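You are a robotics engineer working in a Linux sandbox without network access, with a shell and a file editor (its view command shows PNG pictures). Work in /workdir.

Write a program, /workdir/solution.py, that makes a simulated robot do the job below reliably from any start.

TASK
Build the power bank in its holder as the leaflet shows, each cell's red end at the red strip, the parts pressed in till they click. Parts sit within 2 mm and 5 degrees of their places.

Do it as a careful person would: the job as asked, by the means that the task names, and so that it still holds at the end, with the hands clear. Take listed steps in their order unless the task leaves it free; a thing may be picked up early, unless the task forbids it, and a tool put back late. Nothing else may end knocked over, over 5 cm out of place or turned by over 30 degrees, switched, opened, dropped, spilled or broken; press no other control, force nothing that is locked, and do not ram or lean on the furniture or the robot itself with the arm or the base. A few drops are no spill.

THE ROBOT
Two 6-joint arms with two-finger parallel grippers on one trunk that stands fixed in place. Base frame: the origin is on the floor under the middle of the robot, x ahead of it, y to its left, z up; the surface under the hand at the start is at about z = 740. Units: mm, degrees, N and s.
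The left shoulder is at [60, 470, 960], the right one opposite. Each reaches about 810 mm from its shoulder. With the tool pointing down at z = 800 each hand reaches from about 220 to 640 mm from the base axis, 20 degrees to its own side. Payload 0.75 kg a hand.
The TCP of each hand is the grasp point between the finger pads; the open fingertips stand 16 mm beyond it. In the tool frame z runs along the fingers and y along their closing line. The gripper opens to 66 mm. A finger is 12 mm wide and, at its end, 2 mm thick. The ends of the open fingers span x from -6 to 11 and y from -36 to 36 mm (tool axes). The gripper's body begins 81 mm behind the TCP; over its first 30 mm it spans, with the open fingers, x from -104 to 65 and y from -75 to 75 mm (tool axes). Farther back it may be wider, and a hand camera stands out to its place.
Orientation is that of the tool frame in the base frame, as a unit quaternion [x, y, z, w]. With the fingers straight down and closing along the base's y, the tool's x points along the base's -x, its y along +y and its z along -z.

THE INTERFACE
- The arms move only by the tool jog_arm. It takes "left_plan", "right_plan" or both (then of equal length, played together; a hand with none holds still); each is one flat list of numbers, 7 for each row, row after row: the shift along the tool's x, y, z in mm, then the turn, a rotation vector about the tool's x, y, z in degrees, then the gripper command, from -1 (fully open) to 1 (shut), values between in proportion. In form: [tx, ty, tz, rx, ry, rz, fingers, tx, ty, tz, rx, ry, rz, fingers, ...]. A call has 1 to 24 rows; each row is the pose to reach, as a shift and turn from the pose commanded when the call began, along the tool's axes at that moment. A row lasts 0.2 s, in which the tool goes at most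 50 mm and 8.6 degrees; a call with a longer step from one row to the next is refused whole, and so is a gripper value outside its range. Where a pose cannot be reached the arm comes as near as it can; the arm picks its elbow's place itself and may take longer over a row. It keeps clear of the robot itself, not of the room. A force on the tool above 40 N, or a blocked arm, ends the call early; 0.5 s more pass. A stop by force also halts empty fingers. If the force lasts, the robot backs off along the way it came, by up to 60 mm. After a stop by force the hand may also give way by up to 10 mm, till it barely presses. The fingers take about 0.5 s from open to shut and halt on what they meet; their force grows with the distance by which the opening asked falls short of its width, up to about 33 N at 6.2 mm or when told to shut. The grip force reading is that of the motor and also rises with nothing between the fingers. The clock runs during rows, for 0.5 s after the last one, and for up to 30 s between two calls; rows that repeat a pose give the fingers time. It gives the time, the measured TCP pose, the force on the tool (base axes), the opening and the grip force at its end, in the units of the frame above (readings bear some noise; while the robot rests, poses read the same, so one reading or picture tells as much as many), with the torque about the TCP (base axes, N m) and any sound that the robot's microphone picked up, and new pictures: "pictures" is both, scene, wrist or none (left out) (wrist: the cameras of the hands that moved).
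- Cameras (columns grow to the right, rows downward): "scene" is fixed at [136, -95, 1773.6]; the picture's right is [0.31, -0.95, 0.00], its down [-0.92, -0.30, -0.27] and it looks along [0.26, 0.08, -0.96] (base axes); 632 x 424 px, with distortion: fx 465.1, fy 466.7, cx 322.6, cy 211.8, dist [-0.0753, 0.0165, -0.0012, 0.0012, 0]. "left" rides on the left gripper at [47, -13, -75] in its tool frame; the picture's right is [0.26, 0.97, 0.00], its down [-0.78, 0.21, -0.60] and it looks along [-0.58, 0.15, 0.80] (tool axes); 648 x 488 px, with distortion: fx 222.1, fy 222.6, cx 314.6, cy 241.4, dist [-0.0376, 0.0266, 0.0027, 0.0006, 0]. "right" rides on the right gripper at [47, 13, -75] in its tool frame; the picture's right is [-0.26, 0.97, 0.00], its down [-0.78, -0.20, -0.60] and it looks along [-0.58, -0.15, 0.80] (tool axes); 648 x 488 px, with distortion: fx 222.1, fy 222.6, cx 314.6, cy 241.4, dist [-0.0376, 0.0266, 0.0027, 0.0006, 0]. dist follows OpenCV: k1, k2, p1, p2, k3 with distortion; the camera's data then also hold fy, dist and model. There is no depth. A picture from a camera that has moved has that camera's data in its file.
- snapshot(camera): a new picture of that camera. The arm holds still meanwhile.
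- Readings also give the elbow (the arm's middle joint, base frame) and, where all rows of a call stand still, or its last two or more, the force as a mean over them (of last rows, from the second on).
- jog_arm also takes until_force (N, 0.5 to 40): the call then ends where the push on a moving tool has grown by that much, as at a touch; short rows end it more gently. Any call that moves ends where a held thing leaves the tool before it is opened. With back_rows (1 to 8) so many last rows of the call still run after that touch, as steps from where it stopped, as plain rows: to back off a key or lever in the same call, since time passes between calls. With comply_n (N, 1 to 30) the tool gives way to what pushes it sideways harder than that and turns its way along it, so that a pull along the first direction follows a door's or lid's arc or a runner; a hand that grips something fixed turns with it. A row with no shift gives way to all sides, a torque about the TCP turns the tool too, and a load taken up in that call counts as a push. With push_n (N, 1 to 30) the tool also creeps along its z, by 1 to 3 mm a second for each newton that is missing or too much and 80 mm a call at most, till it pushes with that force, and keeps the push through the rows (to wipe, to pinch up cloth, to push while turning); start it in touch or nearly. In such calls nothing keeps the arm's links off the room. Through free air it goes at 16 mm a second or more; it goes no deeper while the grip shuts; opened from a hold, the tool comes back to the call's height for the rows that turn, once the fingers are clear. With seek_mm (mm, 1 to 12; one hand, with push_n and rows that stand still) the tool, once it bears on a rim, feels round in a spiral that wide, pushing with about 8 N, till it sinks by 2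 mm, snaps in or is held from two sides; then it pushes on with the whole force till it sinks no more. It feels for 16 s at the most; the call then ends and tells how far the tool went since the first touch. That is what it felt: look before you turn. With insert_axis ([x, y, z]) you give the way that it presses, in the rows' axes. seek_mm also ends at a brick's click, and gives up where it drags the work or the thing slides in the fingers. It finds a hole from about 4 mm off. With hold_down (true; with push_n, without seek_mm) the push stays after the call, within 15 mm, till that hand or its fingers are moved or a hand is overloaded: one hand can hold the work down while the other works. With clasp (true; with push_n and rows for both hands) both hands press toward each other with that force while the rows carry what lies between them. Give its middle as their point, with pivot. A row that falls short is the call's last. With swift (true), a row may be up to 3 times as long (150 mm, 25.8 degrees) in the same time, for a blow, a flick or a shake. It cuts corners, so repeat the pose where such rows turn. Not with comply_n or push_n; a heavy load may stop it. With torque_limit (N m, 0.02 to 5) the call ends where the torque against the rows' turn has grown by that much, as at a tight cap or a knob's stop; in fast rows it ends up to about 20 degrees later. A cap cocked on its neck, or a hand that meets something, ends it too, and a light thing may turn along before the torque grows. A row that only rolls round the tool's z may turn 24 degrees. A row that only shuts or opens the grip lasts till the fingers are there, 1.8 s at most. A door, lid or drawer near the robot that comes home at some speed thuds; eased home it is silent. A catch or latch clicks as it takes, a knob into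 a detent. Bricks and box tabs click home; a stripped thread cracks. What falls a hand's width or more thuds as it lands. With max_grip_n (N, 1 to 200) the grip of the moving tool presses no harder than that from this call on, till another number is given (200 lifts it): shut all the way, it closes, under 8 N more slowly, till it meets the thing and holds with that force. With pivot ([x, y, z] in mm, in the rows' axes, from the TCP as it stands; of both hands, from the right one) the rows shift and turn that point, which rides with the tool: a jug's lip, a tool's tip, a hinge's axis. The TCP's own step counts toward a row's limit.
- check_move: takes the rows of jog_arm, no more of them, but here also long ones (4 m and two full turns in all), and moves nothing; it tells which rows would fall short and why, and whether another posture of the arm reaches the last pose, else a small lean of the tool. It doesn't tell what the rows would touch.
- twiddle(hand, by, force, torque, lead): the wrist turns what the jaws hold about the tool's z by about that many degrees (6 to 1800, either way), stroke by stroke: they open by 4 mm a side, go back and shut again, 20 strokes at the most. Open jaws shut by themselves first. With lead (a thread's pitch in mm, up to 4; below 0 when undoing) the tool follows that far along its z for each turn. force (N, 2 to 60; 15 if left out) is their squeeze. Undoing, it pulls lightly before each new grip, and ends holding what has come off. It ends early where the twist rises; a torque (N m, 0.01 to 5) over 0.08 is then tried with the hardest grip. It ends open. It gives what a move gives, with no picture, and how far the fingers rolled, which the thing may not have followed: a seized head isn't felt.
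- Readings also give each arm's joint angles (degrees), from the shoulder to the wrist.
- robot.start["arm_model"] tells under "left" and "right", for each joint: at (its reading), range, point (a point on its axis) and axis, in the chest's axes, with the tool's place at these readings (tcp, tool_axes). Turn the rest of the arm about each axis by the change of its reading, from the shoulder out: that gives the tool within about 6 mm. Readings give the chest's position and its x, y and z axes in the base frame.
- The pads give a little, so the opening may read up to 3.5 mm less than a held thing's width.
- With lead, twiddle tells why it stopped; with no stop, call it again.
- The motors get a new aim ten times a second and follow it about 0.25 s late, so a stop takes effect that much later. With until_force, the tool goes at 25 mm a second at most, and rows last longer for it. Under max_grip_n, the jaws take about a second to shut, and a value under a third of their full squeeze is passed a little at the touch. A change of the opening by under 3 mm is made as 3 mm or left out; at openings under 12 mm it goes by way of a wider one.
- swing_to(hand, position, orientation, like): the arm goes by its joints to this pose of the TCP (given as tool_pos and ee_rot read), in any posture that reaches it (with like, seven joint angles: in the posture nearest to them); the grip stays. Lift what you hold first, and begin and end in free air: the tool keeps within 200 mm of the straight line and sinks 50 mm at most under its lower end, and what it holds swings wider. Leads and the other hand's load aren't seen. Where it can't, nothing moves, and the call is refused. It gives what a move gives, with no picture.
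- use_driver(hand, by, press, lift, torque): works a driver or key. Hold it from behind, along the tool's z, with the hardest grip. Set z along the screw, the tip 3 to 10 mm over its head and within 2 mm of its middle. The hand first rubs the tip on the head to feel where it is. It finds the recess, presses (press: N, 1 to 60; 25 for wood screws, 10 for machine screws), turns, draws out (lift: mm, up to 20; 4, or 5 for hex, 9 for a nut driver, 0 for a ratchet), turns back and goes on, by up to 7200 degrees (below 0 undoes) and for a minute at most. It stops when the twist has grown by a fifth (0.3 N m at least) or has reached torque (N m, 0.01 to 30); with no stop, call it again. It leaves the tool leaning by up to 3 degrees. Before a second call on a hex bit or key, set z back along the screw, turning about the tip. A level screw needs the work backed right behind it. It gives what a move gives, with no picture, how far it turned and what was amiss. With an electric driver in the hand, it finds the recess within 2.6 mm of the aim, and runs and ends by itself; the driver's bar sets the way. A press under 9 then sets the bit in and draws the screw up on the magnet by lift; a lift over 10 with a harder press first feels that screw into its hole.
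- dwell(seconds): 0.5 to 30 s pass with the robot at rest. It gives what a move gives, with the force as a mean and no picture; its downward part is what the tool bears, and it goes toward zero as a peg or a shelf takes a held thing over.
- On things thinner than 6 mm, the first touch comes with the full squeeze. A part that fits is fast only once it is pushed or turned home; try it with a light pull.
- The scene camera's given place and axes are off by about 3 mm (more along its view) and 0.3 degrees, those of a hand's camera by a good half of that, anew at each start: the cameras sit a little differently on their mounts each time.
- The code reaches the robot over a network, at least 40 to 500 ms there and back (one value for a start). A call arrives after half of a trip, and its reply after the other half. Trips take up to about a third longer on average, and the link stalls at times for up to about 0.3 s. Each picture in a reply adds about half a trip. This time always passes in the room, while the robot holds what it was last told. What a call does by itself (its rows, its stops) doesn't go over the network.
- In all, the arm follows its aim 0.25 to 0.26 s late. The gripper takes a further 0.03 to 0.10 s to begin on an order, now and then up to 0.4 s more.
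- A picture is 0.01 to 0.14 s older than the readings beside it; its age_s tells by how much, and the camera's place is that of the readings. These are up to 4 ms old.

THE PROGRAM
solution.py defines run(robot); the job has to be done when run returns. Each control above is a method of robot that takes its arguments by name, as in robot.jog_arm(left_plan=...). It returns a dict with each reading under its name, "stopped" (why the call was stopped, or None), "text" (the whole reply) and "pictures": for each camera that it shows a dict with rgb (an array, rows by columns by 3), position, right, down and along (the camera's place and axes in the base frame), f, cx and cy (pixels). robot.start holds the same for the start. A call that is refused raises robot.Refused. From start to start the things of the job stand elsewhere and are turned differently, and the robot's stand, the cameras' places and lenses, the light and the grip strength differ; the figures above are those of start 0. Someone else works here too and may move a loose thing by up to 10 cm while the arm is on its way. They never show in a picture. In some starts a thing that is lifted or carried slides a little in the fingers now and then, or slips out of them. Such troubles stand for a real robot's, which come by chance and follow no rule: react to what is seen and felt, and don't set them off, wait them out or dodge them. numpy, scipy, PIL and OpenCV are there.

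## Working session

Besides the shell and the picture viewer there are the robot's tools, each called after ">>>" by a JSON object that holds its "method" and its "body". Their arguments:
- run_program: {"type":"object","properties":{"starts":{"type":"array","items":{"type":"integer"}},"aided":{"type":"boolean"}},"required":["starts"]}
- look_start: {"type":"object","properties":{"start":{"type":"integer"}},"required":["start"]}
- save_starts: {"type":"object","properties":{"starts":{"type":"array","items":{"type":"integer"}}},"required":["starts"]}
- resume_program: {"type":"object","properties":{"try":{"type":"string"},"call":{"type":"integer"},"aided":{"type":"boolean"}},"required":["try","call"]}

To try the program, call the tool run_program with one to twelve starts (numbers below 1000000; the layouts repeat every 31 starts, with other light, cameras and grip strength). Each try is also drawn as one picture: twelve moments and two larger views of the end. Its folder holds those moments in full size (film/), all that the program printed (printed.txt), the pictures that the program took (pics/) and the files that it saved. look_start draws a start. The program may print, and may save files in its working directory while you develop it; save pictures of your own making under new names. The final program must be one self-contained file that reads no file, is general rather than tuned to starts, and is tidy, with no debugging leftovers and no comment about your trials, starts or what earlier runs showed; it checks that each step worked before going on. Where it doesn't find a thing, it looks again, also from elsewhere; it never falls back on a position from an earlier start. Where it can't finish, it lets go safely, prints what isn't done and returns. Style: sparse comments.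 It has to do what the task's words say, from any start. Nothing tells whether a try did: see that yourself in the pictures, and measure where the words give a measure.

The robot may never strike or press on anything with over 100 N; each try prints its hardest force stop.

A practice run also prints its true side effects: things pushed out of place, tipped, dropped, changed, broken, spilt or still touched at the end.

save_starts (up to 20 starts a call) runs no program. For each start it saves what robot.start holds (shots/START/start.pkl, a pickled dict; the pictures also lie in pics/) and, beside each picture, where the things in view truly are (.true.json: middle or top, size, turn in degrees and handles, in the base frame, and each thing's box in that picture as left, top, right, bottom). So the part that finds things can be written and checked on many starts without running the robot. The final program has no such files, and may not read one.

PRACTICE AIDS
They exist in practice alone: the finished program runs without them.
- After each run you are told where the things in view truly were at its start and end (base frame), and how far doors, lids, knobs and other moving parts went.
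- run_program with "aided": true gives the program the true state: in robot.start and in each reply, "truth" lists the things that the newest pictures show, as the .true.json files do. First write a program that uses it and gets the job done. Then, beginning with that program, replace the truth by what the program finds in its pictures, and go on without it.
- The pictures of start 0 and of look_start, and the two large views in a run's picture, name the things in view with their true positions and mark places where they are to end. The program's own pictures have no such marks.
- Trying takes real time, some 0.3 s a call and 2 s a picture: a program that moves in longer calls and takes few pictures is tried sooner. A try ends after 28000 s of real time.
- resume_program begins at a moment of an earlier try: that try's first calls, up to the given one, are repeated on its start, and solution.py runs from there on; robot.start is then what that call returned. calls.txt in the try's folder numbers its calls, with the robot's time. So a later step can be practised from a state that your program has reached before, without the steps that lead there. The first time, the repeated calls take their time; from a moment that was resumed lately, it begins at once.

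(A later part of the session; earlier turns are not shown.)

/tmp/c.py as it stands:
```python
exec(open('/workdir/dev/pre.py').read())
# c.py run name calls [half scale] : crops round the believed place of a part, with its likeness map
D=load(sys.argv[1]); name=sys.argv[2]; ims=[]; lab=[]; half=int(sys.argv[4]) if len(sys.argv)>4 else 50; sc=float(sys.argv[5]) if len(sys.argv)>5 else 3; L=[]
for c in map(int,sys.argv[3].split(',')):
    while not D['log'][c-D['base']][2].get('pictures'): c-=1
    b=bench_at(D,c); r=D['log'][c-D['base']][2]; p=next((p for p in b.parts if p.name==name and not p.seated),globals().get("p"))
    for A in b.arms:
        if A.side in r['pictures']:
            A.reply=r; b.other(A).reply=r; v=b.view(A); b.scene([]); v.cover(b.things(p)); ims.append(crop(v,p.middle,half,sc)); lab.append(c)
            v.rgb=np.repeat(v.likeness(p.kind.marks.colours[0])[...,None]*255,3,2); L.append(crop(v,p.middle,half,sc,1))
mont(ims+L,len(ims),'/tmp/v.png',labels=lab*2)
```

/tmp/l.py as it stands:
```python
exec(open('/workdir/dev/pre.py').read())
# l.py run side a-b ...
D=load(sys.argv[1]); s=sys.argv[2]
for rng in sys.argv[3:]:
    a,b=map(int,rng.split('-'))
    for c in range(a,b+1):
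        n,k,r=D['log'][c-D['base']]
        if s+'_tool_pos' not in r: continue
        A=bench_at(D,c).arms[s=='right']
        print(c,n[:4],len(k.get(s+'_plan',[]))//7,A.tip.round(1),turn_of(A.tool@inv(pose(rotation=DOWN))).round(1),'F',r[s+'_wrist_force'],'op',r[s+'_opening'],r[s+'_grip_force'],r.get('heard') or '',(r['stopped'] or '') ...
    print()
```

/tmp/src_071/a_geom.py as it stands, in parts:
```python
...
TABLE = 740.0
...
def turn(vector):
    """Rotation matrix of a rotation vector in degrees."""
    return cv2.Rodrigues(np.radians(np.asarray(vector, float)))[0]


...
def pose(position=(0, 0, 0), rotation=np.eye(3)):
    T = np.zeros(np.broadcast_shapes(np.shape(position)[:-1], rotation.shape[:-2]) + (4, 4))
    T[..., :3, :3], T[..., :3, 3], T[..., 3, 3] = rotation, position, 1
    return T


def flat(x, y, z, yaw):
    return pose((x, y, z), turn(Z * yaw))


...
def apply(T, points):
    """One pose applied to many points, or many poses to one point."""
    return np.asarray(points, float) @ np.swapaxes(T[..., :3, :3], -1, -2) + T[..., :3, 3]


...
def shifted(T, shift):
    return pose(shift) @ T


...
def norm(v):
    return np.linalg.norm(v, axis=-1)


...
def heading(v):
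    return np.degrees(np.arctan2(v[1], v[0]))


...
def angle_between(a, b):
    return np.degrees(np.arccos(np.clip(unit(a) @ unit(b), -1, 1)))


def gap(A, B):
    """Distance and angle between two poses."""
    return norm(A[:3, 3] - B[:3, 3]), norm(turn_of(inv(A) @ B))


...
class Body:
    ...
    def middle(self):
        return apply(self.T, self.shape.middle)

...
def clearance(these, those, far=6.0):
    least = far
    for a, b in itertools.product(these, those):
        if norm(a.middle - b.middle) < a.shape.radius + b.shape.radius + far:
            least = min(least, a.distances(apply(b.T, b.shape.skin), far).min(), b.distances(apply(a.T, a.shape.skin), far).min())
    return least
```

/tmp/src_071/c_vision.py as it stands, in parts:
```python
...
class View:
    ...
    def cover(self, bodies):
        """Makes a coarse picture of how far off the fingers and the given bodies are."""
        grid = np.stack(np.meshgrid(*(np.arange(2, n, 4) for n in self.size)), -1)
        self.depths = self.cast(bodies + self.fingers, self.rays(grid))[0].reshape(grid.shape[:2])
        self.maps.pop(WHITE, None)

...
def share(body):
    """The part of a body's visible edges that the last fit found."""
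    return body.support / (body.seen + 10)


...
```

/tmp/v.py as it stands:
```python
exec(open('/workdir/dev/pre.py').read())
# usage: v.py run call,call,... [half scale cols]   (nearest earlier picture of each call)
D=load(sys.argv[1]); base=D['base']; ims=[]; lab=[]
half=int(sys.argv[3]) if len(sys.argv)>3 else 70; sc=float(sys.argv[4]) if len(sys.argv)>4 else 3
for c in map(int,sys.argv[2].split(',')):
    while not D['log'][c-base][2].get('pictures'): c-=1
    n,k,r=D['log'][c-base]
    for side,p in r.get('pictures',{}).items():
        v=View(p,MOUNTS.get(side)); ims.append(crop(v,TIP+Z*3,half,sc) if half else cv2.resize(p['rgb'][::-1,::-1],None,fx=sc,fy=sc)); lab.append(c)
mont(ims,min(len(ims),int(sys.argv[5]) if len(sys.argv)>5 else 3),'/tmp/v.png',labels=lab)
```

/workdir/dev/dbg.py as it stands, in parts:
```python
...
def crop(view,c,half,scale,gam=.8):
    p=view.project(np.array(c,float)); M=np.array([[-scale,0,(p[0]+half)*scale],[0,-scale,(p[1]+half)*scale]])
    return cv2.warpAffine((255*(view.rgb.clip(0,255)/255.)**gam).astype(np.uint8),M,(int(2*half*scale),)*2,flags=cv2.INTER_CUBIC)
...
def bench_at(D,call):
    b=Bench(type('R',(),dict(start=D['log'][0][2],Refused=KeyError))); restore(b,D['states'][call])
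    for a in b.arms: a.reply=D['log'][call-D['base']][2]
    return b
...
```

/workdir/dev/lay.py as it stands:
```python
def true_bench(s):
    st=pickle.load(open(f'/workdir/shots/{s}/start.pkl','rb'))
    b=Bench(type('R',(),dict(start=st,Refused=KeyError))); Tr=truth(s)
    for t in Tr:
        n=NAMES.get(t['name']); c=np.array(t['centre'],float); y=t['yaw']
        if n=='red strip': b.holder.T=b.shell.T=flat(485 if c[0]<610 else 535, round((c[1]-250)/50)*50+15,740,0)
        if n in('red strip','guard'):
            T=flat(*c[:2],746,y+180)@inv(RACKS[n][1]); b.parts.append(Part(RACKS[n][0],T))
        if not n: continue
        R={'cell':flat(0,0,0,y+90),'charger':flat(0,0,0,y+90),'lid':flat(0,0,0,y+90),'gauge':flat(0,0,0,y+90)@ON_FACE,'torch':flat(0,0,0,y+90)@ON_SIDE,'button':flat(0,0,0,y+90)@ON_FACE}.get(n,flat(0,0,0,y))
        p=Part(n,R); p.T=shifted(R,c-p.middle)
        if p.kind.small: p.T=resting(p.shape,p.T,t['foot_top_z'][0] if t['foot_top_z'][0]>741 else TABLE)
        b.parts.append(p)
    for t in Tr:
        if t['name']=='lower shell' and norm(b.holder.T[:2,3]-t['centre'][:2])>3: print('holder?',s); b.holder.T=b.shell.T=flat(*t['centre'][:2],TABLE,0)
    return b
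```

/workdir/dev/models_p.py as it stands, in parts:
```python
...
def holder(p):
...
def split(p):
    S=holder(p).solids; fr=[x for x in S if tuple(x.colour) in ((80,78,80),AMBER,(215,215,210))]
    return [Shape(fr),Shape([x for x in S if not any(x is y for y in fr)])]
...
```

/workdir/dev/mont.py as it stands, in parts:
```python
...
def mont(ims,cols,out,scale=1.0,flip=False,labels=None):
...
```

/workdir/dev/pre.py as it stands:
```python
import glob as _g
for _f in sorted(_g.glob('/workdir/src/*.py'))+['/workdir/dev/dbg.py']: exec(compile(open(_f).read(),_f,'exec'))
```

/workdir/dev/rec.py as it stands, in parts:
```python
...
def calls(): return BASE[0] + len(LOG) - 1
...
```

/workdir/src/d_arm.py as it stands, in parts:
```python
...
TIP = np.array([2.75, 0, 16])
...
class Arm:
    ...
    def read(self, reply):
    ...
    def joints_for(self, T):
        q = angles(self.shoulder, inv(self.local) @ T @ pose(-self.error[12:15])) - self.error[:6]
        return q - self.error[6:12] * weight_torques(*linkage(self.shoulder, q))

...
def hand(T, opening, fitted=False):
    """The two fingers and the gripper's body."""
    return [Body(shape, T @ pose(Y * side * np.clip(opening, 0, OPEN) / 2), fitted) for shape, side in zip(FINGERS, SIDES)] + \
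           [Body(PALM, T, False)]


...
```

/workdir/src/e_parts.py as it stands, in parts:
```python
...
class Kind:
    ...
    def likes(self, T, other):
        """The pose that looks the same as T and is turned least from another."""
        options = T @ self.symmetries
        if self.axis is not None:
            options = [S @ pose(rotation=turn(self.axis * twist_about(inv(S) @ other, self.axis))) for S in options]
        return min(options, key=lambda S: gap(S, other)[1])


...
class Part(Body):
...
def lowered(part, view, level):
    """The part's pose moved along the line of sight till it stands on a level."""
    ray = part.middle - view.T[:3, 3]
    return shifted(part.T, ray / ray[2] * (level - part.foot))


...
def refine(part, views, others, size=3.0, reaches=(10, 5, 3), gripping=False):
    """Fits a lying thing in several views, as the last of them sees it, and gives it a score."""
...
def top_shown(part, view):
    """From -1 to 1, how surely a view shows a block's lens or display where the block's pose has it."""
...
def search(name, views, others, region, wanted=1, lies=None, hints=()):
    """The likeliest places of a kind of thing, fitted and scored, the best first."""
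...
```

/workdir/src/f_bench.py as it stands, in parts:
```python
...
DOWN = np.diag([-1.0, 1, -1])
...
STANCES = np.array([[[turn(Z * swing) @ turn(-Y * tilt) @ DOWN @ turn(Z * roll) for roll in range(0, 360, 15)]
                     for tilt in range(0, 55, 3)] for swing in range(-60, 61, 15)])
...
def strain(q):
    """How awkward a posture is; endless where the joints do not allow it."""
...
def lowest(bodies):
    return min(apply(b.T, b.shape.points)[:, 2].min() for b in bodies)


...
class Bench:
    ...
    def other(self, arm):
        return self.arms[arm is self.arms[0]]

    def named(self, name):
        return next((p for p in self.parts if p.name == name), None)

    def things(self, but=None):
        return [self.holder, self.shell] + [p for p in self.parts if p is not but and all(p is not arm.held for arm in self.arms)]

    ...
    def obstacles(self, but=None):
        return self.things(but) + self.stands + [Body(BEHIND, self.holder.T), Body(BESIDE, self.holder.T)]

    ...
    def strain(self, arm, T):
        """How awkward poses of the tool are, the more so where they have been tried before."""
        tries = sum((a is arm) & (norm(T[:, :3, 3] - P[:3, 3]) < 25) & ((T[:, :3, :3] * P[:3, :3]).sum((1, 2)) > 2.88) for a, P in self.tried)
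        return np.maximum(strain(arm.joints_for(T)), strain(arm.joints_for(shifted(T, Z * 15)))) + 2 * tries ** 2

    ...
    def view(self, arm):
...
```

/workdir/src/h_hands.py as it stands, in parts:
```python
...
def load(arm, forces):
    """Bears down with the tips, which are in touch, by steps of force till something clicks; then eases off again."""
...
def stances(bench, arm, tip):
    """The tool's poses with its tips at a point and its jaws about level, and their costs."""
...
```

```bash
cd /workdir; python /tmp/l.py 076_start81 left 121-133 | cut -c1-200;  python /tmp/l.py 076_start81 right 121-133 | cut -c1-200; rm -f /tmp/v.png; python /tmp/v.py 076_start81 119,121,122,137,159,164 0 0.75 3; cat /tmp/lay3.py; python - <<'EOF'
exec(open('/workdir/dev/pre.py').read())
D=load('076_start81'); b=bench_at(D,122); print(b.holder.T[:3,3], heading(b.holder.T[:3,0]))
for t in D['log'][0][2].get('truth',[]): print(t['name'],t['centre'])
EOF
```

```text
121 jog_ 0 [388.  470.8 976.8] [  10.7   -3.1 -150.1] F [0.2, -0.3, 0.7] op 66.1 0.0  
122 jog_ 0 [388.  470.8 976.8] [  10.7   -3.1 -150.1] F [0.3, 0.3, -0.2] op 66.1 0.1  
123 jog_ 0 [388.  470.8 976.8] [  10.7   -3.1 -150.1] F [0.6, -0.3, -1.2] op 66.1 0.1  
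124 jog_ 0 [388.  470.8 976.8] [  10.7   -3.1 -150.1] F [-1.5, 0.8, 0.2] op 66.1 0.0  
125 jog_ 0 [388.  470.8 976.8] [  10.7   -3.1 -150.1] F [0.9, 0.4, -0.4] op 66.1 0.1  
126 jog_ 0 [388.  470.8 976.8] [  10.7   -3.1 -150.1] F [0.6, -0.2, 0.7] op 66.1 0.0  
127 jog_ 0 [388.  470.8 976.8] [  10.7   -3.1 -150.1] F [0.5, -0.1, 0.4] op 66.1 0.1  
128 jog_ 0 [388.  470.8 976.8] [  10.7   -3.1 -150.1] F [-0.2, 0.3, -0.6] op 66.1 0.0  
129 jog_ 0 [388.  470.8 976.8] [  10.7   -3.1 -150.1] F [0.8, -0.1, -0.4] op 66.1 0.0  
130 jog_ 0 [388.  470.8 976.8] [  10.7   -3.1 -150.1] F [0.1, 0.2, 0.1] op 66.1 0.1  
131 jog_ 0 [388.  470.8 976.8] [  10.7   -3.1 -150.1] F [0.1, -0.1, -0.3] op 66.1 0.1  
132 jog_ 0 [388.  470.8 976.8] [  10.7   -3.1 -150.1] F [-0.2, 0.3, 1.2] op 66.1 0.1  
133 jog_ 0 [388.  470.8 976.8] [  10.7   -3.1 -150.1] F [-0.2, 0.3, -0.5] op 66.1 0.2  

121 jog_ 23 [599.9   0.4 794.7] [ 13.  -37.4  37.8] F [-14.8, -14.0, 3.8] op 23.8 0.0  
122 jog_ 10 [616.7 -16.3 771.2] [ 13.4 -37.6  37.8] F [-14.1, -10.6, 3.7] op 0.0 26.1  
123 jog_ 7 [617.4 -17.6 757.1] [ 13.3 -37.6  37.8] F [-14.1, -11.0, 3.8] op 0.0 25.6  
124 jog_ 5 [618.1 -16.1 752.7] [ 13.5 -37.3  37.6] F [-10.9, -7.7, 4.7] op 0.0 25.7  
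125 jog_ 4 [616.3 -16.4 752.6] [ 13.6 -37.1  38. ] F [18.6, 16.4, -7.8] op 0.0 25.8  
126 jog_ 4 [616.9 -16.  752.2] [ 13.8 -37.6  37.7] F [5.0, 3.7, 4.9] op 0.0 25.9  
127 jog_ 4 [617.1 -17.6 754.1] [ 13.1 -37.5  37.7] F [4.4, 2.6, -5.8] op 0.0 26.2  
128 jog_ 4 [617.4 -16.3 752.5] [ 13.7 -37.7  37.8] F [-18.1, -13.7, 5.9] op 0.0 25.7  
129 jog_ 4 [617.3 -17.1 752.3] [ 13.4 -37.5  37.7] F [-8.2, -5.9, 8.7] op 0.0 25.9  
130 jog_ 24 [ 614.4 -106.1  741. ] [ 12.8 -35.4  37.3] F [13.2, 10.5, -4.5] op 0.0 25.8  
131 jog_ 9 [ 615.  -118.3  741. ] [ 12.9 -35.4  37.3] F [11.5, 11.0, -3.2] op 0.0 25.3  
132 jog_ 8 [ 614.4 -119.4  778.5] [ 12.6 -35.2  37.4] F [14.1, 7.4, -6.9] op 0.0 26.2  
133 jog_ 24 [ 597.  -104.8  789.7] [-38.1 -14.2 164.4] F [-11.0, -9.4, 2.4] op 0.0 25.8  

exec(open('/workdir/dev/pre.py').read()); exec(open('/workdir/dev/lay.py').read())
class Done(Exception): pass
def reach(b,part,step,*a):
    T=part.T@step.grip; f=sys._getframe(1).f_locals
    print('   ',step.what,step.arm.side,step.arm.joints_for(T).round(),'w %.0f'%step.width,'tip',(apply(T,TIP)-part.middle).round(),'z',T[:3,2].round(2),'room %.1f'%clearance(hand(T,step.width+9*(step.width>0)),b.obstacles(part)),f.get('shift')); raise Done
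Bench.park=lambda *a:0
for s,name in ((3,'gauge'),(14,'gauge'),(19,'gauge'),(30,'gauge'),(21,'button'),(27,'button'),(9,'cell'),(24,'cell')):
    b=true_bench(s)
    for n,place in STEPS:
        if n==name: break
        p=b.named(n); p.T=b.shell.T@place; p.seated=True
    part=min((p for p in b.parts if p.name==name),key=lambda p:clearance([p],[b.named('lid')],20)); print(s,name,part.middle)
    for f in (fetch,shove):
        t=time.time(); b.tried=[]
        try: print('   ',f.__name__,f(b,part))
        except Done: pass
        print('       %.0f s'%(time.time()-t),flush=True)
[527.99 -34.03 740.  ] 0.09805872515899629
red contact strip [628.0, 200.0, 754.0]
white contact strip [582.0, 200.0, 754.0]
protection board [574.0, -238.0, 754.0]
round cell [319.0, 236.0, 749.0]
round cell [290.0, 102.0, 749.0]
round cell [478.0, 79.0, 749.0]
round cell [510.0, 305.0, 749.0]
round cell [503.0, 200.0, 755.0]
round cell [503.0, 146.0, 755.0]
charger board [532.0, -314.0, 759.0]
charge gauge [624.0, -18.0, 745.0]
power button [603.0, -180.0, 744.0]
torch module [474.0, -81.0, 745.0]
upper shell [370.0, -13.0, 767.0]
parts board [510.0, 200.0, 746.0]
thumb nut [450.0, 345.0, 758.0]
```

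View /tmp/v.png

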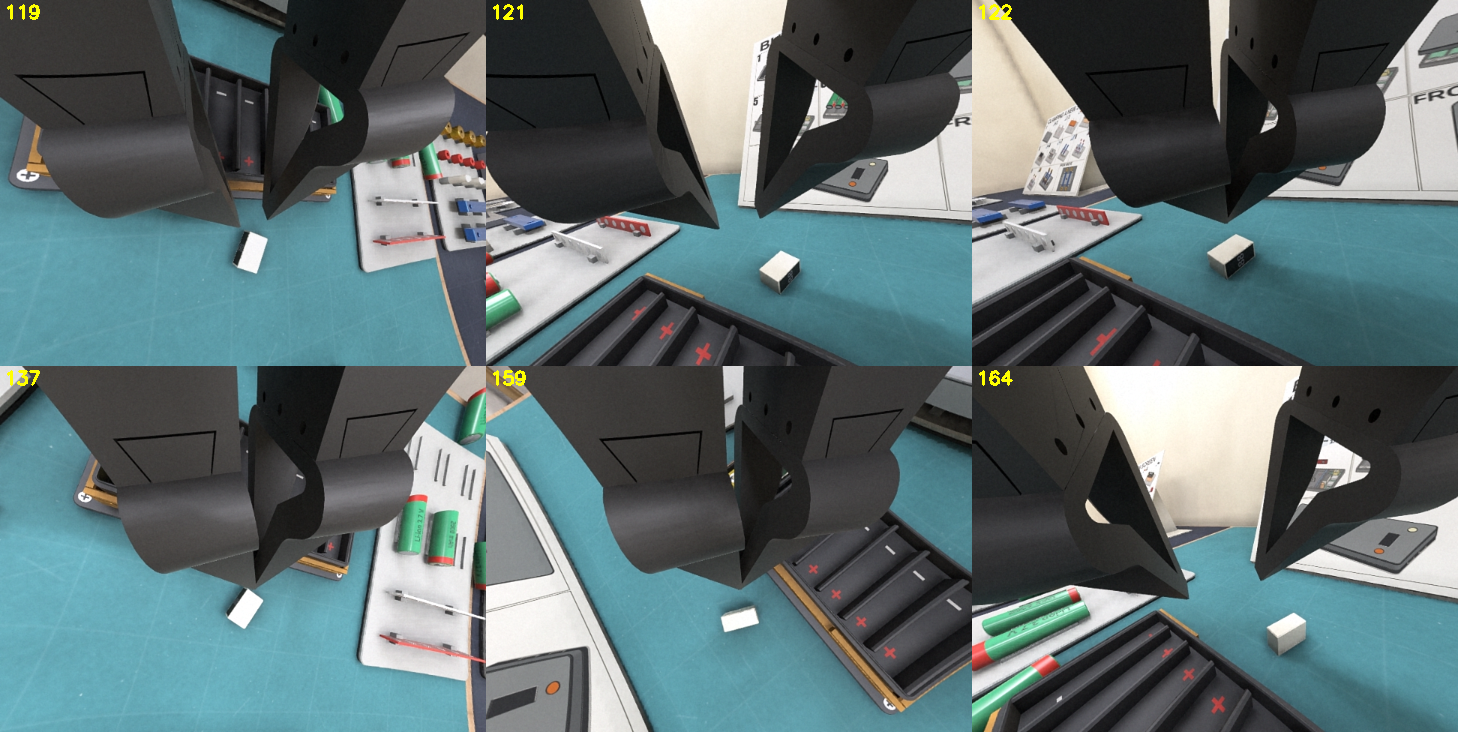

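```bash
cd /workdir; for f in runs/0[67]*/trace.txt; do n=$(grep -c "SHOVE\|FETCH" $f); if [ $n -gt 0 ]; then echo "== $f"; grep -A3 "SHOVE True\|FETCH True" $f | grep "SHOVE\|FETCH\|EXAMINE" | cut -c1-130 | head -6; fi; done 2>/dev/null | tail -70; cat dev/lay.py
```

```text
== runs/065_start3/trace.txt
== runs/066_start10/trace.txt
== runs/066_start9/trace.txt
== runs/067_start14/trace.txt
147 FETCH True
150 EXAMINE gauge True [ 331.8 -272.8  745.4] z[-0.3   0.95 -0.  ] h-162 true [ 333 -267  745] t90 y-72 740-751
== runs/067_start19/trace.txt
== runs/067_start21/trace.txt
175 FETCH True
176 EXAMINE button True [378.4  82.7 744.5] z[ 1.   -0.07  0.  ] h86 true [378  79 745] t90 y-94 738-751
== runs/067_start24/trace.txt
154 FETCH True
572 SHOVE True [27. -9. -4.]
573 EXAMINE cell True [441.4 140.8 749.3] z[ 0.01 -0.01  1.  ] h-24 true [441 142 749] t143 y66 736-762
== runs/067_start9/trace.txt
721 SHOVE True [75.  3. -3.]
722 EXAMINE cell True [370.2  26.8 749.9] z[ 0.03 -0.    1.  ] h175 true [361  23 749] t28 y84 737-761
== runs/068_start19/trace.txt
130 SHOVE True [  1. -89.  -1.]
== runs/071_start23/trace.txt
== runs/071_start25/trace.txt
191 FETCH True
195 EXAMINE gauge True [ 354.7 -124.5  745.4] z[-0.17 -0.99  0.  ] h-10 true [ 359 -125  745] t90 y79 740-751
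== runs/075_start27/trace.txt
263 FETCH True
264 EXAMINE button True [ 354.6 -193.   744.5] z[-0.63 -0.78 -0.  ] h-39 true [ 357 -192  745] t90 y-40 739-750
== runs/075_start30/trace.txt
138 FETCH True
== runs/076_start64/trace.txt
86 SHOVE True [ 29. -51.   0.]
88 EXAMINE charger True [ 661.6 -260.6  755.3] z[ 0.3  -0.01  0.95] h-4 true [ 662 -259  756] t18 y-94 742-770
102 SHOVE True [ 30. -51.   0.]
103 EXAMINE charger True [ 661.4 -259.7  754.7] z[ 0.29 -0.04  0.96] h-4 true [ 662 -259  756] t18 y-94 742-770
115 SHOVE True [ 30. -52.   1.]
116 EXAMINE charger True [ 665.3 -263.3  754.3] z[ 0.3  -0.    0.95] h-5 true [ 665 -262  755] t18 y-95 741-769
== runs/076_start65/trace.txt
202 FETCH True
203 EXAMINE button True [ 354.3 -321.8  744.5] z[-0.28  0.96  0.  ] h-164 true [ 358 -317  745] t90 y18 739-751
== runs/076_start81/trace.txt
132 SHOVE True [  2. -89.  -2.]
134 EXAMINE gauge False [ 617.3 -107.1  743.8] z[-0.37 -0.93  0.  ] h-22 true [625 -19 745] t90 y68 740-751
154 SHOVE True [  2. -89.  -2.]
156 EXAMINE gauge False [ 618.5 -107.3  743.8] z[-0.38 -0.93  0.  ] h-22 
def true_bench(s):
    st=pickle.load(open(f'/workdir/shots/{s}/start.pkl','rb'))
    b=Bench(type('R',(),dict(start=st,Refused=KeyError))); Tr=truth(s)
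    for t in Tr:
        n=NAMES.get(t['name']); c=np.array(t['centre'],float); y=t['yaw']
        if n=='red strip': b.holder.T=b.shell.T=flat(485 if c[0]<610 else 535, round((c[1]-250)/50)*50+15,740,0)
        if n in('red strip','guard'):
            T=flat(*c[:2],746,y+180)@inv(RACKS[n][1]); b.parts.append(Part(RACKS[n][0],T))
        if not n: continue
        R={'cell':flat(0,0,0,y+90),'charger':flat(0,0,0,y+90),'lid':flat(0,0,0,y+90),'gauge':flat(0,0,0,y+90)@ON_FACE,'torch':flat(0,0,0,y+90)@ON_SIDE,'button':flat(0,0,0,y+90)@ON_FACE}.get(n,flat(0,0,0,y))
        p=Part(n,R); p.T=shifted(R,c-p.middle)
        if p.kind.small: p.T=resting(p.shape,p.T,t['foot_top_z'][0] if t['foot_top_z'][0]>741 else TABLE)
        b.parts.append(p)
    for t in Tr:
        if t['name']=='lower shell' and norm(b.holder.T[:2,3]-t['centre'][:2])>3: print('holder?',s); b.holder.T=b.shell.T=flat(*t['centre'][:2],TABLE,0)
    return b
```

```bash
cd /workdir; sed -n '/PLAN gauge/,$p' runs/068_start19/trace.txt | cut -c1-170 | head -30; tail -3 runs/068_start19/trace.txt; python /tmp/l.py 068_start19 right 121-131 | cut -c1-200; ls runs | grep -E "start(19|0|2|3)$" | tail -12
```

```text
116 PLAN gauge None
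117  look [ 0.35  0.06 -0.93] 157
118  look [ 0.27  0.54 -0.8 ] 151
118 EXAMINE gauge True [617.5 -18.  745.4] z[-0.38 -0.92  0.  ] h-22 true [624 -18 745] t90 y68 740-751
118 PLAN gauge None
118 FETCH False
119  refit [ 1.1  0.8 -0.8] [-0.  0.  0.] sc 1.03 sh 0.84 [618.6 -17.1 744.6] z[-0.38 -0.93  0.  ] h-22 true [624 -18 745] t90 y68 740-751
120  refit [-0.1  0.1 -0.6] [-0.  0. -0.] sc 1.10 sh 0.89 [618.5 -17.  743.9] z[-0.38 -0.93  0.  ] h-22 true [624 -18 745] t90 y68 740-751
130 SHOVE True [  1. -89.  -1.]
132  look [ 0.22  0.08 -0.97] 132
133  look [ 0.07 -0.01 -1.  ] 126
134  look [ 0.23  0.73 -0.64] 124
134 EXAMINE gauge True [ 617.7 -120.   745.4] z[-0.46 -0.89  0.  ] h-28 true [ 625 -119  745] t90 y63 740-751
134 PLAN gauge pick:r/24@0 rest:r/24@0 pick:r/54@0 seat:r/36@0
136  refit [ 1.4  1.1 -1.1] [ 0. -0. -0.] sc 1.10 sh 0.75 [ 619.1 -118.9  744.3] z[-0.46 -0.89  0.  ] h-28 true [ 625 -119  745] t90 y63 740-751
137  refit [-0.2  0.5 -0.7] [0. 0. 0.] sc 1.20 sh 0.85 [ 618.9 -118.4  743.6] z[-0.46 -0.89 -0.  ] h-27 true [ 625 -119  745] t90 y63 740-751
146  hold d [ 0. -0.  0.] [0. 0. 0.] sh 0.91 op 24.8 true [ 626 -119  780] t90 y-173 775-786
146  picked
146 PLAN gauge rest:r/24@0 pick:r/54@0 seat:r/36@0
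147  bearing True [-0.8  0.9  1.5] sh 1.00 rel [-161.7   56.2   32.4] [83.9 36.1 38.8] sh 0.77 true [380 -48 794] t89 y154 788-799
151 PLAN gauge pick:r/54@0 seat:r/36@0
153  refit [-0.9  0.1  0.7] [-1.  1.  1.] sc 1.10 sh 0.88 [374.5 -45.6 778.1] z[ 0.75 -0.66  0.  ] h49 true [382 -47 779] t90 y-66 773-784
154  refit [ 0.1 -0.4  0.1] [-0. -0.  0.] sc 0.93 sh 0.90 [374.6 -46.  778.1] z[ 0.76 -0.66  0.  ] h49 true [382 -47 779] t90 y-66 773-784
160  hold d [0.  0.3 0. ] [ 0. -0. -0.] sh 0.78 op 24.8 true [383 -46 811] t90 y-9 805-816
160  picked
160 PLAN gauge seat:r/36@0
162  hold d [ 0.1 -0.3  0. ] [ 0. -0. -0.] sh 0.86 op 24.8 true [ 535 -100  790] t1 y-90 782-799
162  bearing True [-0.3  0.7  1.2] sh 0.83 rel [-0.8 -1.6 20.4] [-0.1  1.  -0.3] sh 0.86 true [ 535 -100  790] t1 y-90 782-799
163  bearing True [ 0.3 -0.1 -0.1] sh 0.85 rel [-1.3  0.4  8.1] [-0.1  0.5 -0.1] sh 0.85 true [534 -98 778] t1 y-90 770-786
167  bearing True [0.1 0.3 0. ] sh 0.84 rel [0.8 0.6 5.8] [-0.2 -0.   0.2] sh 0.84 true [536 -98 776] t0 y-90 767-784
174  touch [0.2 0.3 0. ] ends [ 0.2  0.4 -0. ] [0.2 0.3 0. ] true [536 -98 769] t0 y-89 761-778
178  load True 3 [-0.5 -0.6 -1.4] [5.8, 2.3, 22.7] 
182 DONE gauge
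121 jog_ 6 [617.9 -16.9 756. ] [ 13.3 -37.5  37.5] F [-12.9, -9.3, 4.9] op 0.0 25.5  
122 jog_ 5 [619.1 -16.  752.7] [ 13.3 -37.4  37.6] F [-16.3, -14.0, 5.8] op 0.0 25.8  
123 jog_ 4 [617.9 -17.3 753. ] [ 13.3 -37.2  37.6] F [16.9, 15.9, -5.9] op 0.0 25.7  
124 jog_ 4 [618.3 -17.  752.8] [ 13.4 -37.3  37.5] F [-17.5, -13.9, 5.8] op 0.0 25.7  
125 jog_ 4 [618.1 -17.3 753. ] [ 13.1 -37.3  38.4] F [10.8, 8.8, -5.4] op 0.0 25.9  
126 jog_ 4 [618.5 -17.3 752.9] [ 13.3 -37.3  37.6] F [-16.5, -12.9, 5.0] op 0.0 25.6  
127 jog_ 4 [618.  -17.4 752.5] [ 13.4 -37.   37.4] F [-11.4, -9.7, 9.2] op 0.0 25.7  
128 jog_ 24 [ 621.8 -103.7  751.7] [ 13.2 -36.4  36.4] F [11.3, 10.8, 0.8] op 0.0 25.5  
129 jog_ 9 [ 621.1 -114.2  751.5] [ 13.3 -36.5  36.6] F [11.2, 10.1, 1.7] op 0.0 25.8  
130 jog_ 8 [ 618.5 -116.3  787.2] [ 13.3 -35.7  36.1] F [6.5, 4.1, -5.7] op 0.0 25.9  
131 jog_ 24 [596.5 -99.8 788.5] [-37.4 -13.7 159.8] F [-12.0, -10.3, 2.3] op 0.0 26.1  

056_start3
057_start3
058_start3
060_start0
060_start3
065_start3
066_start0
066_start2
067_start19
067_start2
068_start19
069_start2
```

```bash
cd /workdir; cat > /tmp/g1.py <<'EOF'
exec(open('/workdir/dev/pre.py').read())
D=load('076_start81'); b=bench_at(D,120); part=b.named('gauge'); print(part.middle, part.T[:3,:3].round(2))
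pts=apply(part.T,part.shape.points); around=b.obstacles(part)
for arm in b.arms:
    print(arm.side, norm((part.middle-arm.shoulder)[:2]), arm.error.round(1))
    for up in (0,1.5,3):
        R = turn(Z * heading(part.middle - arm.shoulder)) @ STANCES.reshape(-1,3,3)
        T=pose(part.middle+Z*up-R@TIP,R); q=arm.joints_for(T); c=strain(q)
        al=np.abs(T[:,:3,1]@part.T[:3,:3]).max(1)
        ok=(al>0.9)&(np.abs(T[:,2,1])<0.45)
        idx=[k for k in np.argsort(-q[:,2]) if ok[k]][:6]
        for k in idx:
            w=np.ptp(pts@T[k,:3,1]); print('  up',up,q[k].round(),'strain %.0f'%c[k],'al %.2f'%al[k],'lean %.2f'%T[k,2,1],'tilt %.0f'%angle_between(T[k,:3,2],-Z),'w %.0f'%w,'room %.1f'%clearance(hand(T[k],w+9),around), 'low %.1f'%(lowest(hand(T[k],w+9))-TABLE))
    for off in ((0,14,-2),(4,14,-2),(8,14,-2),(-4,16,-2)):
        T,c=stances(b,arm,part.middle+off)
        if len(c):
            k=c.argmin(); print('  push',off,len(c),c.min().round(1),arm.joints_for(T[k]).round(),'room %.1f'%clearance(hand(T[k],0),around),'own %.1f'%clearance(hand(T[k],0),[part]))
EOF
python /tmp/g1.py
```

```text
[615.76 -18.3  745.4 ] [[ 0.93  0.   -0.37]
 [-0.37  0.   -0.93]
 [-0.    1.    0.  ]]
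left 739.8028758421285 [ 0.   0.   0.7 -0.1  2.2  0.4 -0.   0.  -0.2 -0.5 -0.1  0.  -0.2  0.1 -0.4  0.  -0.   0. ]
  up 0 [ -41.   68.   50.    0.    5. -180.] strain inf al 0.94 lean 0.00 tilt 54 w 24 room -25.0 low -23.9
  up 0 [-41.  68.  50.   0.   5. 164.] strain inf al 0.96 lean 0.21 tilt 54 w 22 room -26.9 low -26.9
  up 0 [-41.  68.  50.   1.   5. 149.] strain inf al 0.91 lean 0.40 tilt 54 w 19 room -25.1 low -23.7
  up 0 [-41.  68.  49.  -1.   6. -30.] strain inf al 0.91 lean -0.40 tilt 54 w 19 room -13.6 low -4.5
  up 0 [-41.  68.  49.  -0.   6. -15.] strain inf al 0.96 lean -0.21 tilt 54 w 22 room -16.8 low -2.1
  up 0 [-41.  68.  49.   0.   6.  -0.] strain inf al 0.94 lean 0.00 tilt 54 w 24 room -15.9 low 1.4
  up 1.5 [ -41.   68.   50.    0.    5. -180.] strain inf al 0.94 lean 0.00 tilt 54 w 24 room -23.9 low -22.4
  up 1.5 [-41.  68.  50.   0.   5. 164.] strain inf al 0.96 lean 0.21 tilt 54 w 22 room -26.9 low -25.4
  up 1.5 [-41.  68.  50.   1.   5. 149.] strain inf al 0.91 lean 0.40 tilt 54 w 19 room -24.5 low -22.2
  up 1.5 [-41.  68.  49.  -1.   6. -30.] strain inf al 0.91 lean -0.40 tilt 54 w 19 room -12.5 low -3.0
  up 1.5 [-41.  68.  49.  -0.   6. -15.] strain inf al 0.96 lean -0.21 tilt 54 w 22 room -15.6 low -0.6
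  up 1.5 [-41.  68.  49.   0.   6.  -0.] strain inf al 0.94 lean 0.00 tilt 54 w 24 room -15.0 low 2.9
  up 3 [ -41.   68.   51.    0.    5. -180.] strain inf al 0.94 lean 0.00 tilt 54 w 24 room -22.7 low -20.9
  up 3 [-41.  68.  51.   0.   5. 164.] strain inf al 0.96 lean 0.21 tilt 54 w 22 room -27.3 low -23.9
  up 3 [-41.  68.  51.   1.   5. 149.] strain inf al 0.91 lean 0.40 tilt 54 w 19 room -23.9 low -20.7
  up 3 [-41.  68.  49.  -1.   6. -30.] strain inf al 0.91 lean -0.40 tilt 54 w 19 room -11.5 low -1.5
  up 3 [-41.  68.  49.  -0.   6. -15.] strain inf al 0.96 lean -0.21 tilt 54 w 22 room -14.5 low 0.9
  up 3 [-41.  68.  49.   0.   6.  -0.] strain inf al 0.94 lean 0.00 tilt 54 w 24 room -14.1 low 4.4
  push (0, 14, -2) 8 5.6 [-41.  69.  43.   0.  21.  -0.] room -5.1 own 0.8
  push (4, 14, -2) 3 6.3 [-40.  69.  45.   0.  16.  -0.] room -10.0 own 2.3
  push (8, 14, -2) 1 8.1 [-40.  69.  47.   0.  11.  -0.] room -13.4 own 3.6
  push (-4, 16, -2) 14 4.3 [-41.  68.  46.   0.  19.  -0.] room -5.6 own 1.2
right 716.171791243158 [-0.3 -0.3  1.3  1.1  1.4 -3.1  0.   0.1 -0.3 -0.1  0.3  0.  -0.1  0.1  0.1  0.   0.  -0. ]
  up 0 [ 39.  63.  62.   2.  -1. 165.] strain inf al 0.92 lean 0.21 tilt 54 w 31 room -27.9 low -26.9
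  up 0 [ 39.  63.  62.   5.  -1. 147.] strain inf al 0.90 lean 0.40 tilt 54 w 30 room -22.6 low -23.7
  up 0 [ 40.  63.  61.  -4.   0. -24.] strain inf al 0.90 lean -0.40 tilt 54 w 30 room -17.1 low -6.8
  up 0 [ 39.  63.  61.  -3.   0. -10.] strain inf al 0.92 lean -0.21 tilt 54 w 31 room -16.7 low -3.1
  up 0 [ 39.  63.  60.  -1.   5. 168.] strain inf al 0.92 lean 0.20 tilt 51 w 31 room -27.0 low -19.3
  up 0 [ 39.  63.  60.  -0.   5. 152.] strain inf al 0.91 lean 0.39 tilt 51 w 30 room -18.9 low -16.3
  up 1.5 [ 39.  63.  62.   2.  -1. 165.] strain inf al 0.92 lean 0.21 tilt 54 w 31 room -27.6 low -25.4
  up 1.5 [ 39.  63.  62.   5.  -1. 147.] strain inf al 0.90 lean 0.40 tilt 54 w 30 room -21.7 low -22.2
  up 1.5 [ 40.  63.  61.  -4.   0. -24.] strain inf al 0.90 lean -0.40 tilt 54 w 30 room -16.8 low -5.3
  up 1.5 [ 39.  63.  61.  -3.   0. -10.] strain inf al 0.92 lean -0.21 tilt 54 w 31 room -16.5 low -1.6
  up 1.5 [ 39.  63.  60.  -1.   5. 168.] strain inf al 0.92 lean 0.20 tilt 51 w 31 room -26.1 low -17.8
  up 1.5 [ 39.  63.  60.  -0.   5. 152.] strain inf al 0.91 lean 0.39 tilt 51 w 30 room -17.9 low -14.8
  up 3 [ 39.  62.  62.   1.  -1. 165.] strain inf al 0.92 lean 0.21 tilt 54 w 31 room -27.3 low -23.9
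  up 3 [ 39.  62.  62.   4.  -0. 148.] strain inf al 0.90 lean 0.40 tilt 54 w 30 room -20.8 low -20.7
  up 3 [ 40.  63.  61.  -4.   0. -24.] strain inf al 0.90 lean -0.40 tilt 54 w 30 room -15.8 low -3.8
  up 3 [ 39.  63.  61.  -3.   1. -11.] strain inf al 0.92 lean -0.21 tilt 54 w 31 room -16.3 low -0.1
  up 3 [ 39.  63.  60.  -1.   5. 168.] strain inf al 0.92 lean 0.20 tilt 51 w 31 room -25.2 low -16.3
  up 3 [ 39.  63.  60.  -0.   5. 152.] strain inf al 0.91 lean 0.39 tilt 51 w 30 room -17.0 low -13.3
  push (0, 14, -2) 18 3.8 [40. 67. 46. -1. 20.  3.] room -4.9 own -5.0
  push (4, 14, -2) 14 4.6 [40. 68. 44. -1. 21.  3.] room -5.2 own -5.0
  push (8, 14, -2) 8 5.5 [40. 68. 47. -1. 15.  3.] room -9.0 own -5.3
  push (-4, 16, -2) 23 3.5 [41. 67. 47. -1. 19.  3.] room -4.8 own -3.3
```

```bash
cd /workdir; cat > /tmp/g1.py <<'EOF'
exec(open('/workdir/dev/pre.py').read())
D=load('076_start81'); b=bench_at(D,120); part=b.named('gauge'); print(part.middle, part.T[:3,:3].round(2))
pts=apply(part.T,part.shape.points); around=b.obstacles(part)
ST=np.array([turn(Z * swing) @ turn(-Y * tilt) @ DOWN @ turn(Z * roll) for roll in range(0, 360, 5) for tilt in range(30, 50, 1) for swing in range(-40, 41, 5)])
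for arm in b.arms:
    print(arm.side)
    for up in (0,3):
        R = turn(Z * heading(part.middle - arm.shoulder)) @ ST
        T=pose(part.middle+Z*up-R@TIP,R); q=arm.joints_for(T); c=strain(q)
        al=np.abs(T[:,:3,1]@part.T[:3,:3]).max(1)
        ok=(al>0.9)&(np.abs(T[:,2,1])<0.3)&(c<60); n=0
        for k in np.argsort(c+(T[:,2,1]/0.2)**2+(1-al)*100):
            if not ok[k]: continue
            w=np.ptp(pts@T[k,:3,1]); room=clearance(hand(T[k],w+9),around)
            if room>0.2:
                print('  up',up,q[k].round(),'strain %.0f'%c[k],'al %.2f'%al[k],'lean %.2f'%T[k,2,1],'tilt %.0f'%angle_between(T[k,:3,2],-Z),'w %.0f'%w,'room %.1f'%room, 'low %.1f'%(lowest(hand(T[k],w+9))-TABLE)); n+=1
                if n>3: break
    for off in ((0,14,-1),(-4,18,-1),(-8,20,-1),(4,18,-1),(12,12,-1),(-16,6,-1)):
        T,c=stances(b,arm,part.middle+off)
        for k in np.argsort(c):
            if clearance(hand(T[k],0),around)>1.5:
                print('  push',off,len(c),c[k].round(1),arm.joints_for(T[k]).round(),'room %.1f'%clearance(hand(T[k],0),around),'own %.1f'%clearance(hand(T[k],0),[part])); break
EOF
python /tmp/g1.py
```

```text
[615.76 -18.3  745.4 ] [[ 0.93  0.   -0.37]
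 [-0.37  0.   -0.93]
 [-0.    1.    0.  ]]
left
  push (-4, 18, -1) 20 5.3 [-37.  69.  42. -29.  26.  39.] room 2.1 own 2.9
right
  up 3 [ 37.  69.  38.  12.  34. -22.] strain 7 al 0.96 lean -0.05 tilt 38 w 30 room 1.0 low 4.2
  up 3 [ 38.  68.  40.   6.  33. -12.] strain 5 al 0.94 lean -0.05 tilt 38 w 30 room 0.7 low 4.2
  up 3 [ 37.  69.  38.  12.  34. -17.] strain 7 al 0.95 lean 0.00 tilt 38 w 30 room 1.2 low 5.4
  up 3 [39. 67. 42. -1. 30. -2.] strain 4 al 0.90 lean -0.05 tilt 39 w 31 room 0.4 low 4.1
  push (-16, 6, -1) 81 4.0 [41. 67. 42. -1. 33. 18.] room 1.7 own -0.8
```

```bash
cd /workdir; grep "^158 STOCK" runs/076_start81/trace.txt | grep -o "gauge.*"; rm -f /tmp/v.png; python /tmp/c.py 076_start81 gauge 157,158,159,160,162 45 3
```

```text
gauge 0.91 [615 -31 749]Traceback (most recent call last):
  File "/tmp/c.py", line 9, in <module>
    A.reply=r; b.other(A).reply=r; v=b.view(A); b.scene([]); v.cover(b.things(p)); ims.append(crop(v,p.middle,half,sc)); lab.append(c)
                                                                                                     ^^^^^^^^
AttributeError: 'NoneType' object has no attribute 'middle'
```

View /tmp/v.png

```text
The path /tmp/v.png does not exist. Please provide a valid path.
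```

```bash
cd /workdir; rm -f /tmp/v.png; python - <<'EOF'
exec(open('/workdir/dev/pre.py').read())
D=load('076_start81'); ims=[]; lab=[]
for c in (157,158,159,160,162,164):
    b=bench_at(D,c); r=D['log'][c-D['base']][2]
    for A in b.arms:
        if A.side in r['pictures']:
            A.reply=r; b.other(A).reply=r; v=b.view(A); ims.append(crop(v,np.array([617,-19,745.]),45,3)); lab.append(c)
mont(ims,6,'/tmp/v.png',labels=lab)
EOF
```

```text
(no output)
```

View /tmp/v.png

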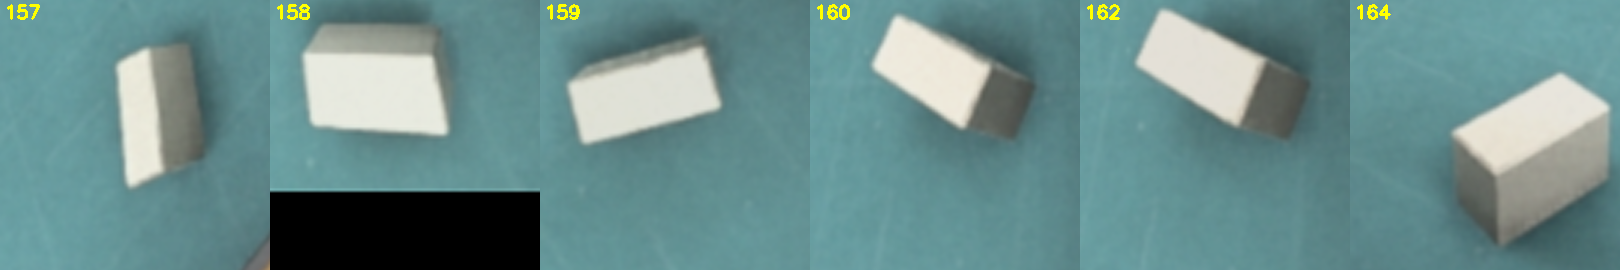

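```bash
cd /workdir; cat > /tmp/ft.py <<'EOF'
exec(open('/workdir/dev/pre.py').read())
# ft.py run name calls : redo find_top on logged views
D=load(sys.argv[1]); calls=list(map(int,sys.argv[3].split(','))); views=[]
for c in calls:
    b=bench_at(D,c); r=D['log'][c-D['base']][2]
    for A in b.arms:
        if A.side in r['pictures']: A.reply=r; b.other(A).reply=r; views.append(b.view(A))
b=bench_at(D,calls[0]); part=b.named(sys.argv[2]); others=b.things(part); kind=part.kind
found = search(part.name, views[:1], others, lambda p: norm((p - part.middle)[:, :2]) < 25 + part.shape.radius / 2, hints=[part.T])
for f in found: print('found',f.middle.round(1),f.T[:3,2].round(2),'%.2f %.2f'%(f.score,share(f)))
part.T=found[0].T; level=TABLE; part.T=lowered(part,views[0],level); yaw=heading(max(part.T[:2, :3].T, key=norm))
ways = [Part(part.name, flat(0, 0, 0, yaw + quarter) @ lie) for lie in kind.lies for quarter in range(0, 360, 90)]
ways = [w for k, w in enumerate(ways) if all(gap(kind.likes(v.T, w.T), w.T)[1] > 5 for v in ways[:k])]
for way in ways:
    way.T = shifted(way.T, part.middle - way.middle); way.T = lowered(way, views[0], level); s=''
    for view in views:
        view.cover(others); refine(way, [view], others, 2.5, (14, 6, 3)); s+=' | sc %.2f sh %.2f top %.2f'%(way.score,share(way),top_shown(way,view)); way.T = lowered(way, view, level)
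    print(way.middle.round(0),way.T[:3,2].round(1),way.T[:3,0].round(1),s)
EOF
python /tmp/ft.py 076_start81 gauge 159,160; grep -n "def share" -A8 src/c_vision.py
```

```text
found [616.  -29.2 744.1] [ 0. -0. -1.] 1.18 0.75
found [609.9 -28.1 748.2] [-0.93  0.37 -0.  ] 1.18 0.57
found [609.5 -28.5 750.6] [-0.93  0.37  0.  ] 0.99 0.57
found [609.5 -28.6 751.5] [ 0.93 -0.38 -0.  ] 0.96 0.54
[611. -19. 748.] [ 0. -0.  1.] [ 0.4  0.9 -0. ]  | sc -0.00 sh 0.19 top -0.67 | sc -0.02 sh 0.14 top -0.71
[615. -29. 748.] [ 0. -0.  1.] [-0.9  0.4  0. ]  | sc 0.40 sh 0.41 top -1.00 | sc 0.24 sh 0.40 top -1.00
[617. -21. 745.] [ 0.9 -0.4  0. ] [0.4 0.9 0. ]  | sc 0.38 sh 0.31 top -0.00 | sc 0.29 sh 0.30 top -0.00
[620. -28. 745.] [0.4 0.9 0. ] [-0.9  0.4 -0. ]  | sc 0.78 sh 0.51 top 0.00 | sc 0.59 sh 0.51 top -0.00
[617. -21. 745.] [-0.9  0.3 -0. ] [-0.3 -0.9 -0. ]  | sc 0.48 sh 0.29 top -0.00 | sc 0.41 sh 0.33 top 0.00
[620. -28. 745.] [-0.4 -0.9  0. ] [ 0.9 -0.4  0. ]  | sc 0.93 sh 0.61 top -0.00 | sc 0.74 sh 0.52 top -0.00
[613. -26. 753.] [0.4 0.9 0. ] [-0.  0. -1.]  | sc 0.54 sh 0.28 top 0.00 | sc 0.54 sh 0.31 top 0.00
[603. -26. 753.] [-0.9  0.4  0. ] [-0.  0. -1.]  | sc 0.98 sh 0.58 top 0.00 | sc 0.78 sh 0.51 top 0.55
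[616. -28. 753.] [-0.5 -0.9 -0. ] [-0.  0. -1.]  | sc 0.41 sh 0.39 top -0.00 | sc 0.47 sh 0.30 top -0.00
[610. -27. 753.] [ 0.9 -0.4 -0. ] [ 0.  0. -1.]  | sc 0.96 sh 0.53 top -0.00 | sc 0.69 sh 0.45 top -0.00
[611. -19. 748.] [-0.  0. -1.] [ 0.4  0.9 -0. ]  | sc 0.45 sh 0.34 top -0.00 | sc 0.22 sh 0.26 top 0.00
[614. -29. 748.] [-0.  0. -1.] [-0.9  0.4  0. ]  | sc 1.17 sh 0.78 top -0.00 | sc 0.81 sh 0.71 top 0.00
272:def share(body):
273-    """The part of a body's visible edges that the last fit found."""
274-    return body.support / (body.seen + 10)
275-
276-
277-class Marks:
278-    """Points on a shape with their colours, and points round its outline that should not have its main colour."""
279-
280-    def __init__(self, shape, main, count, margin):
```

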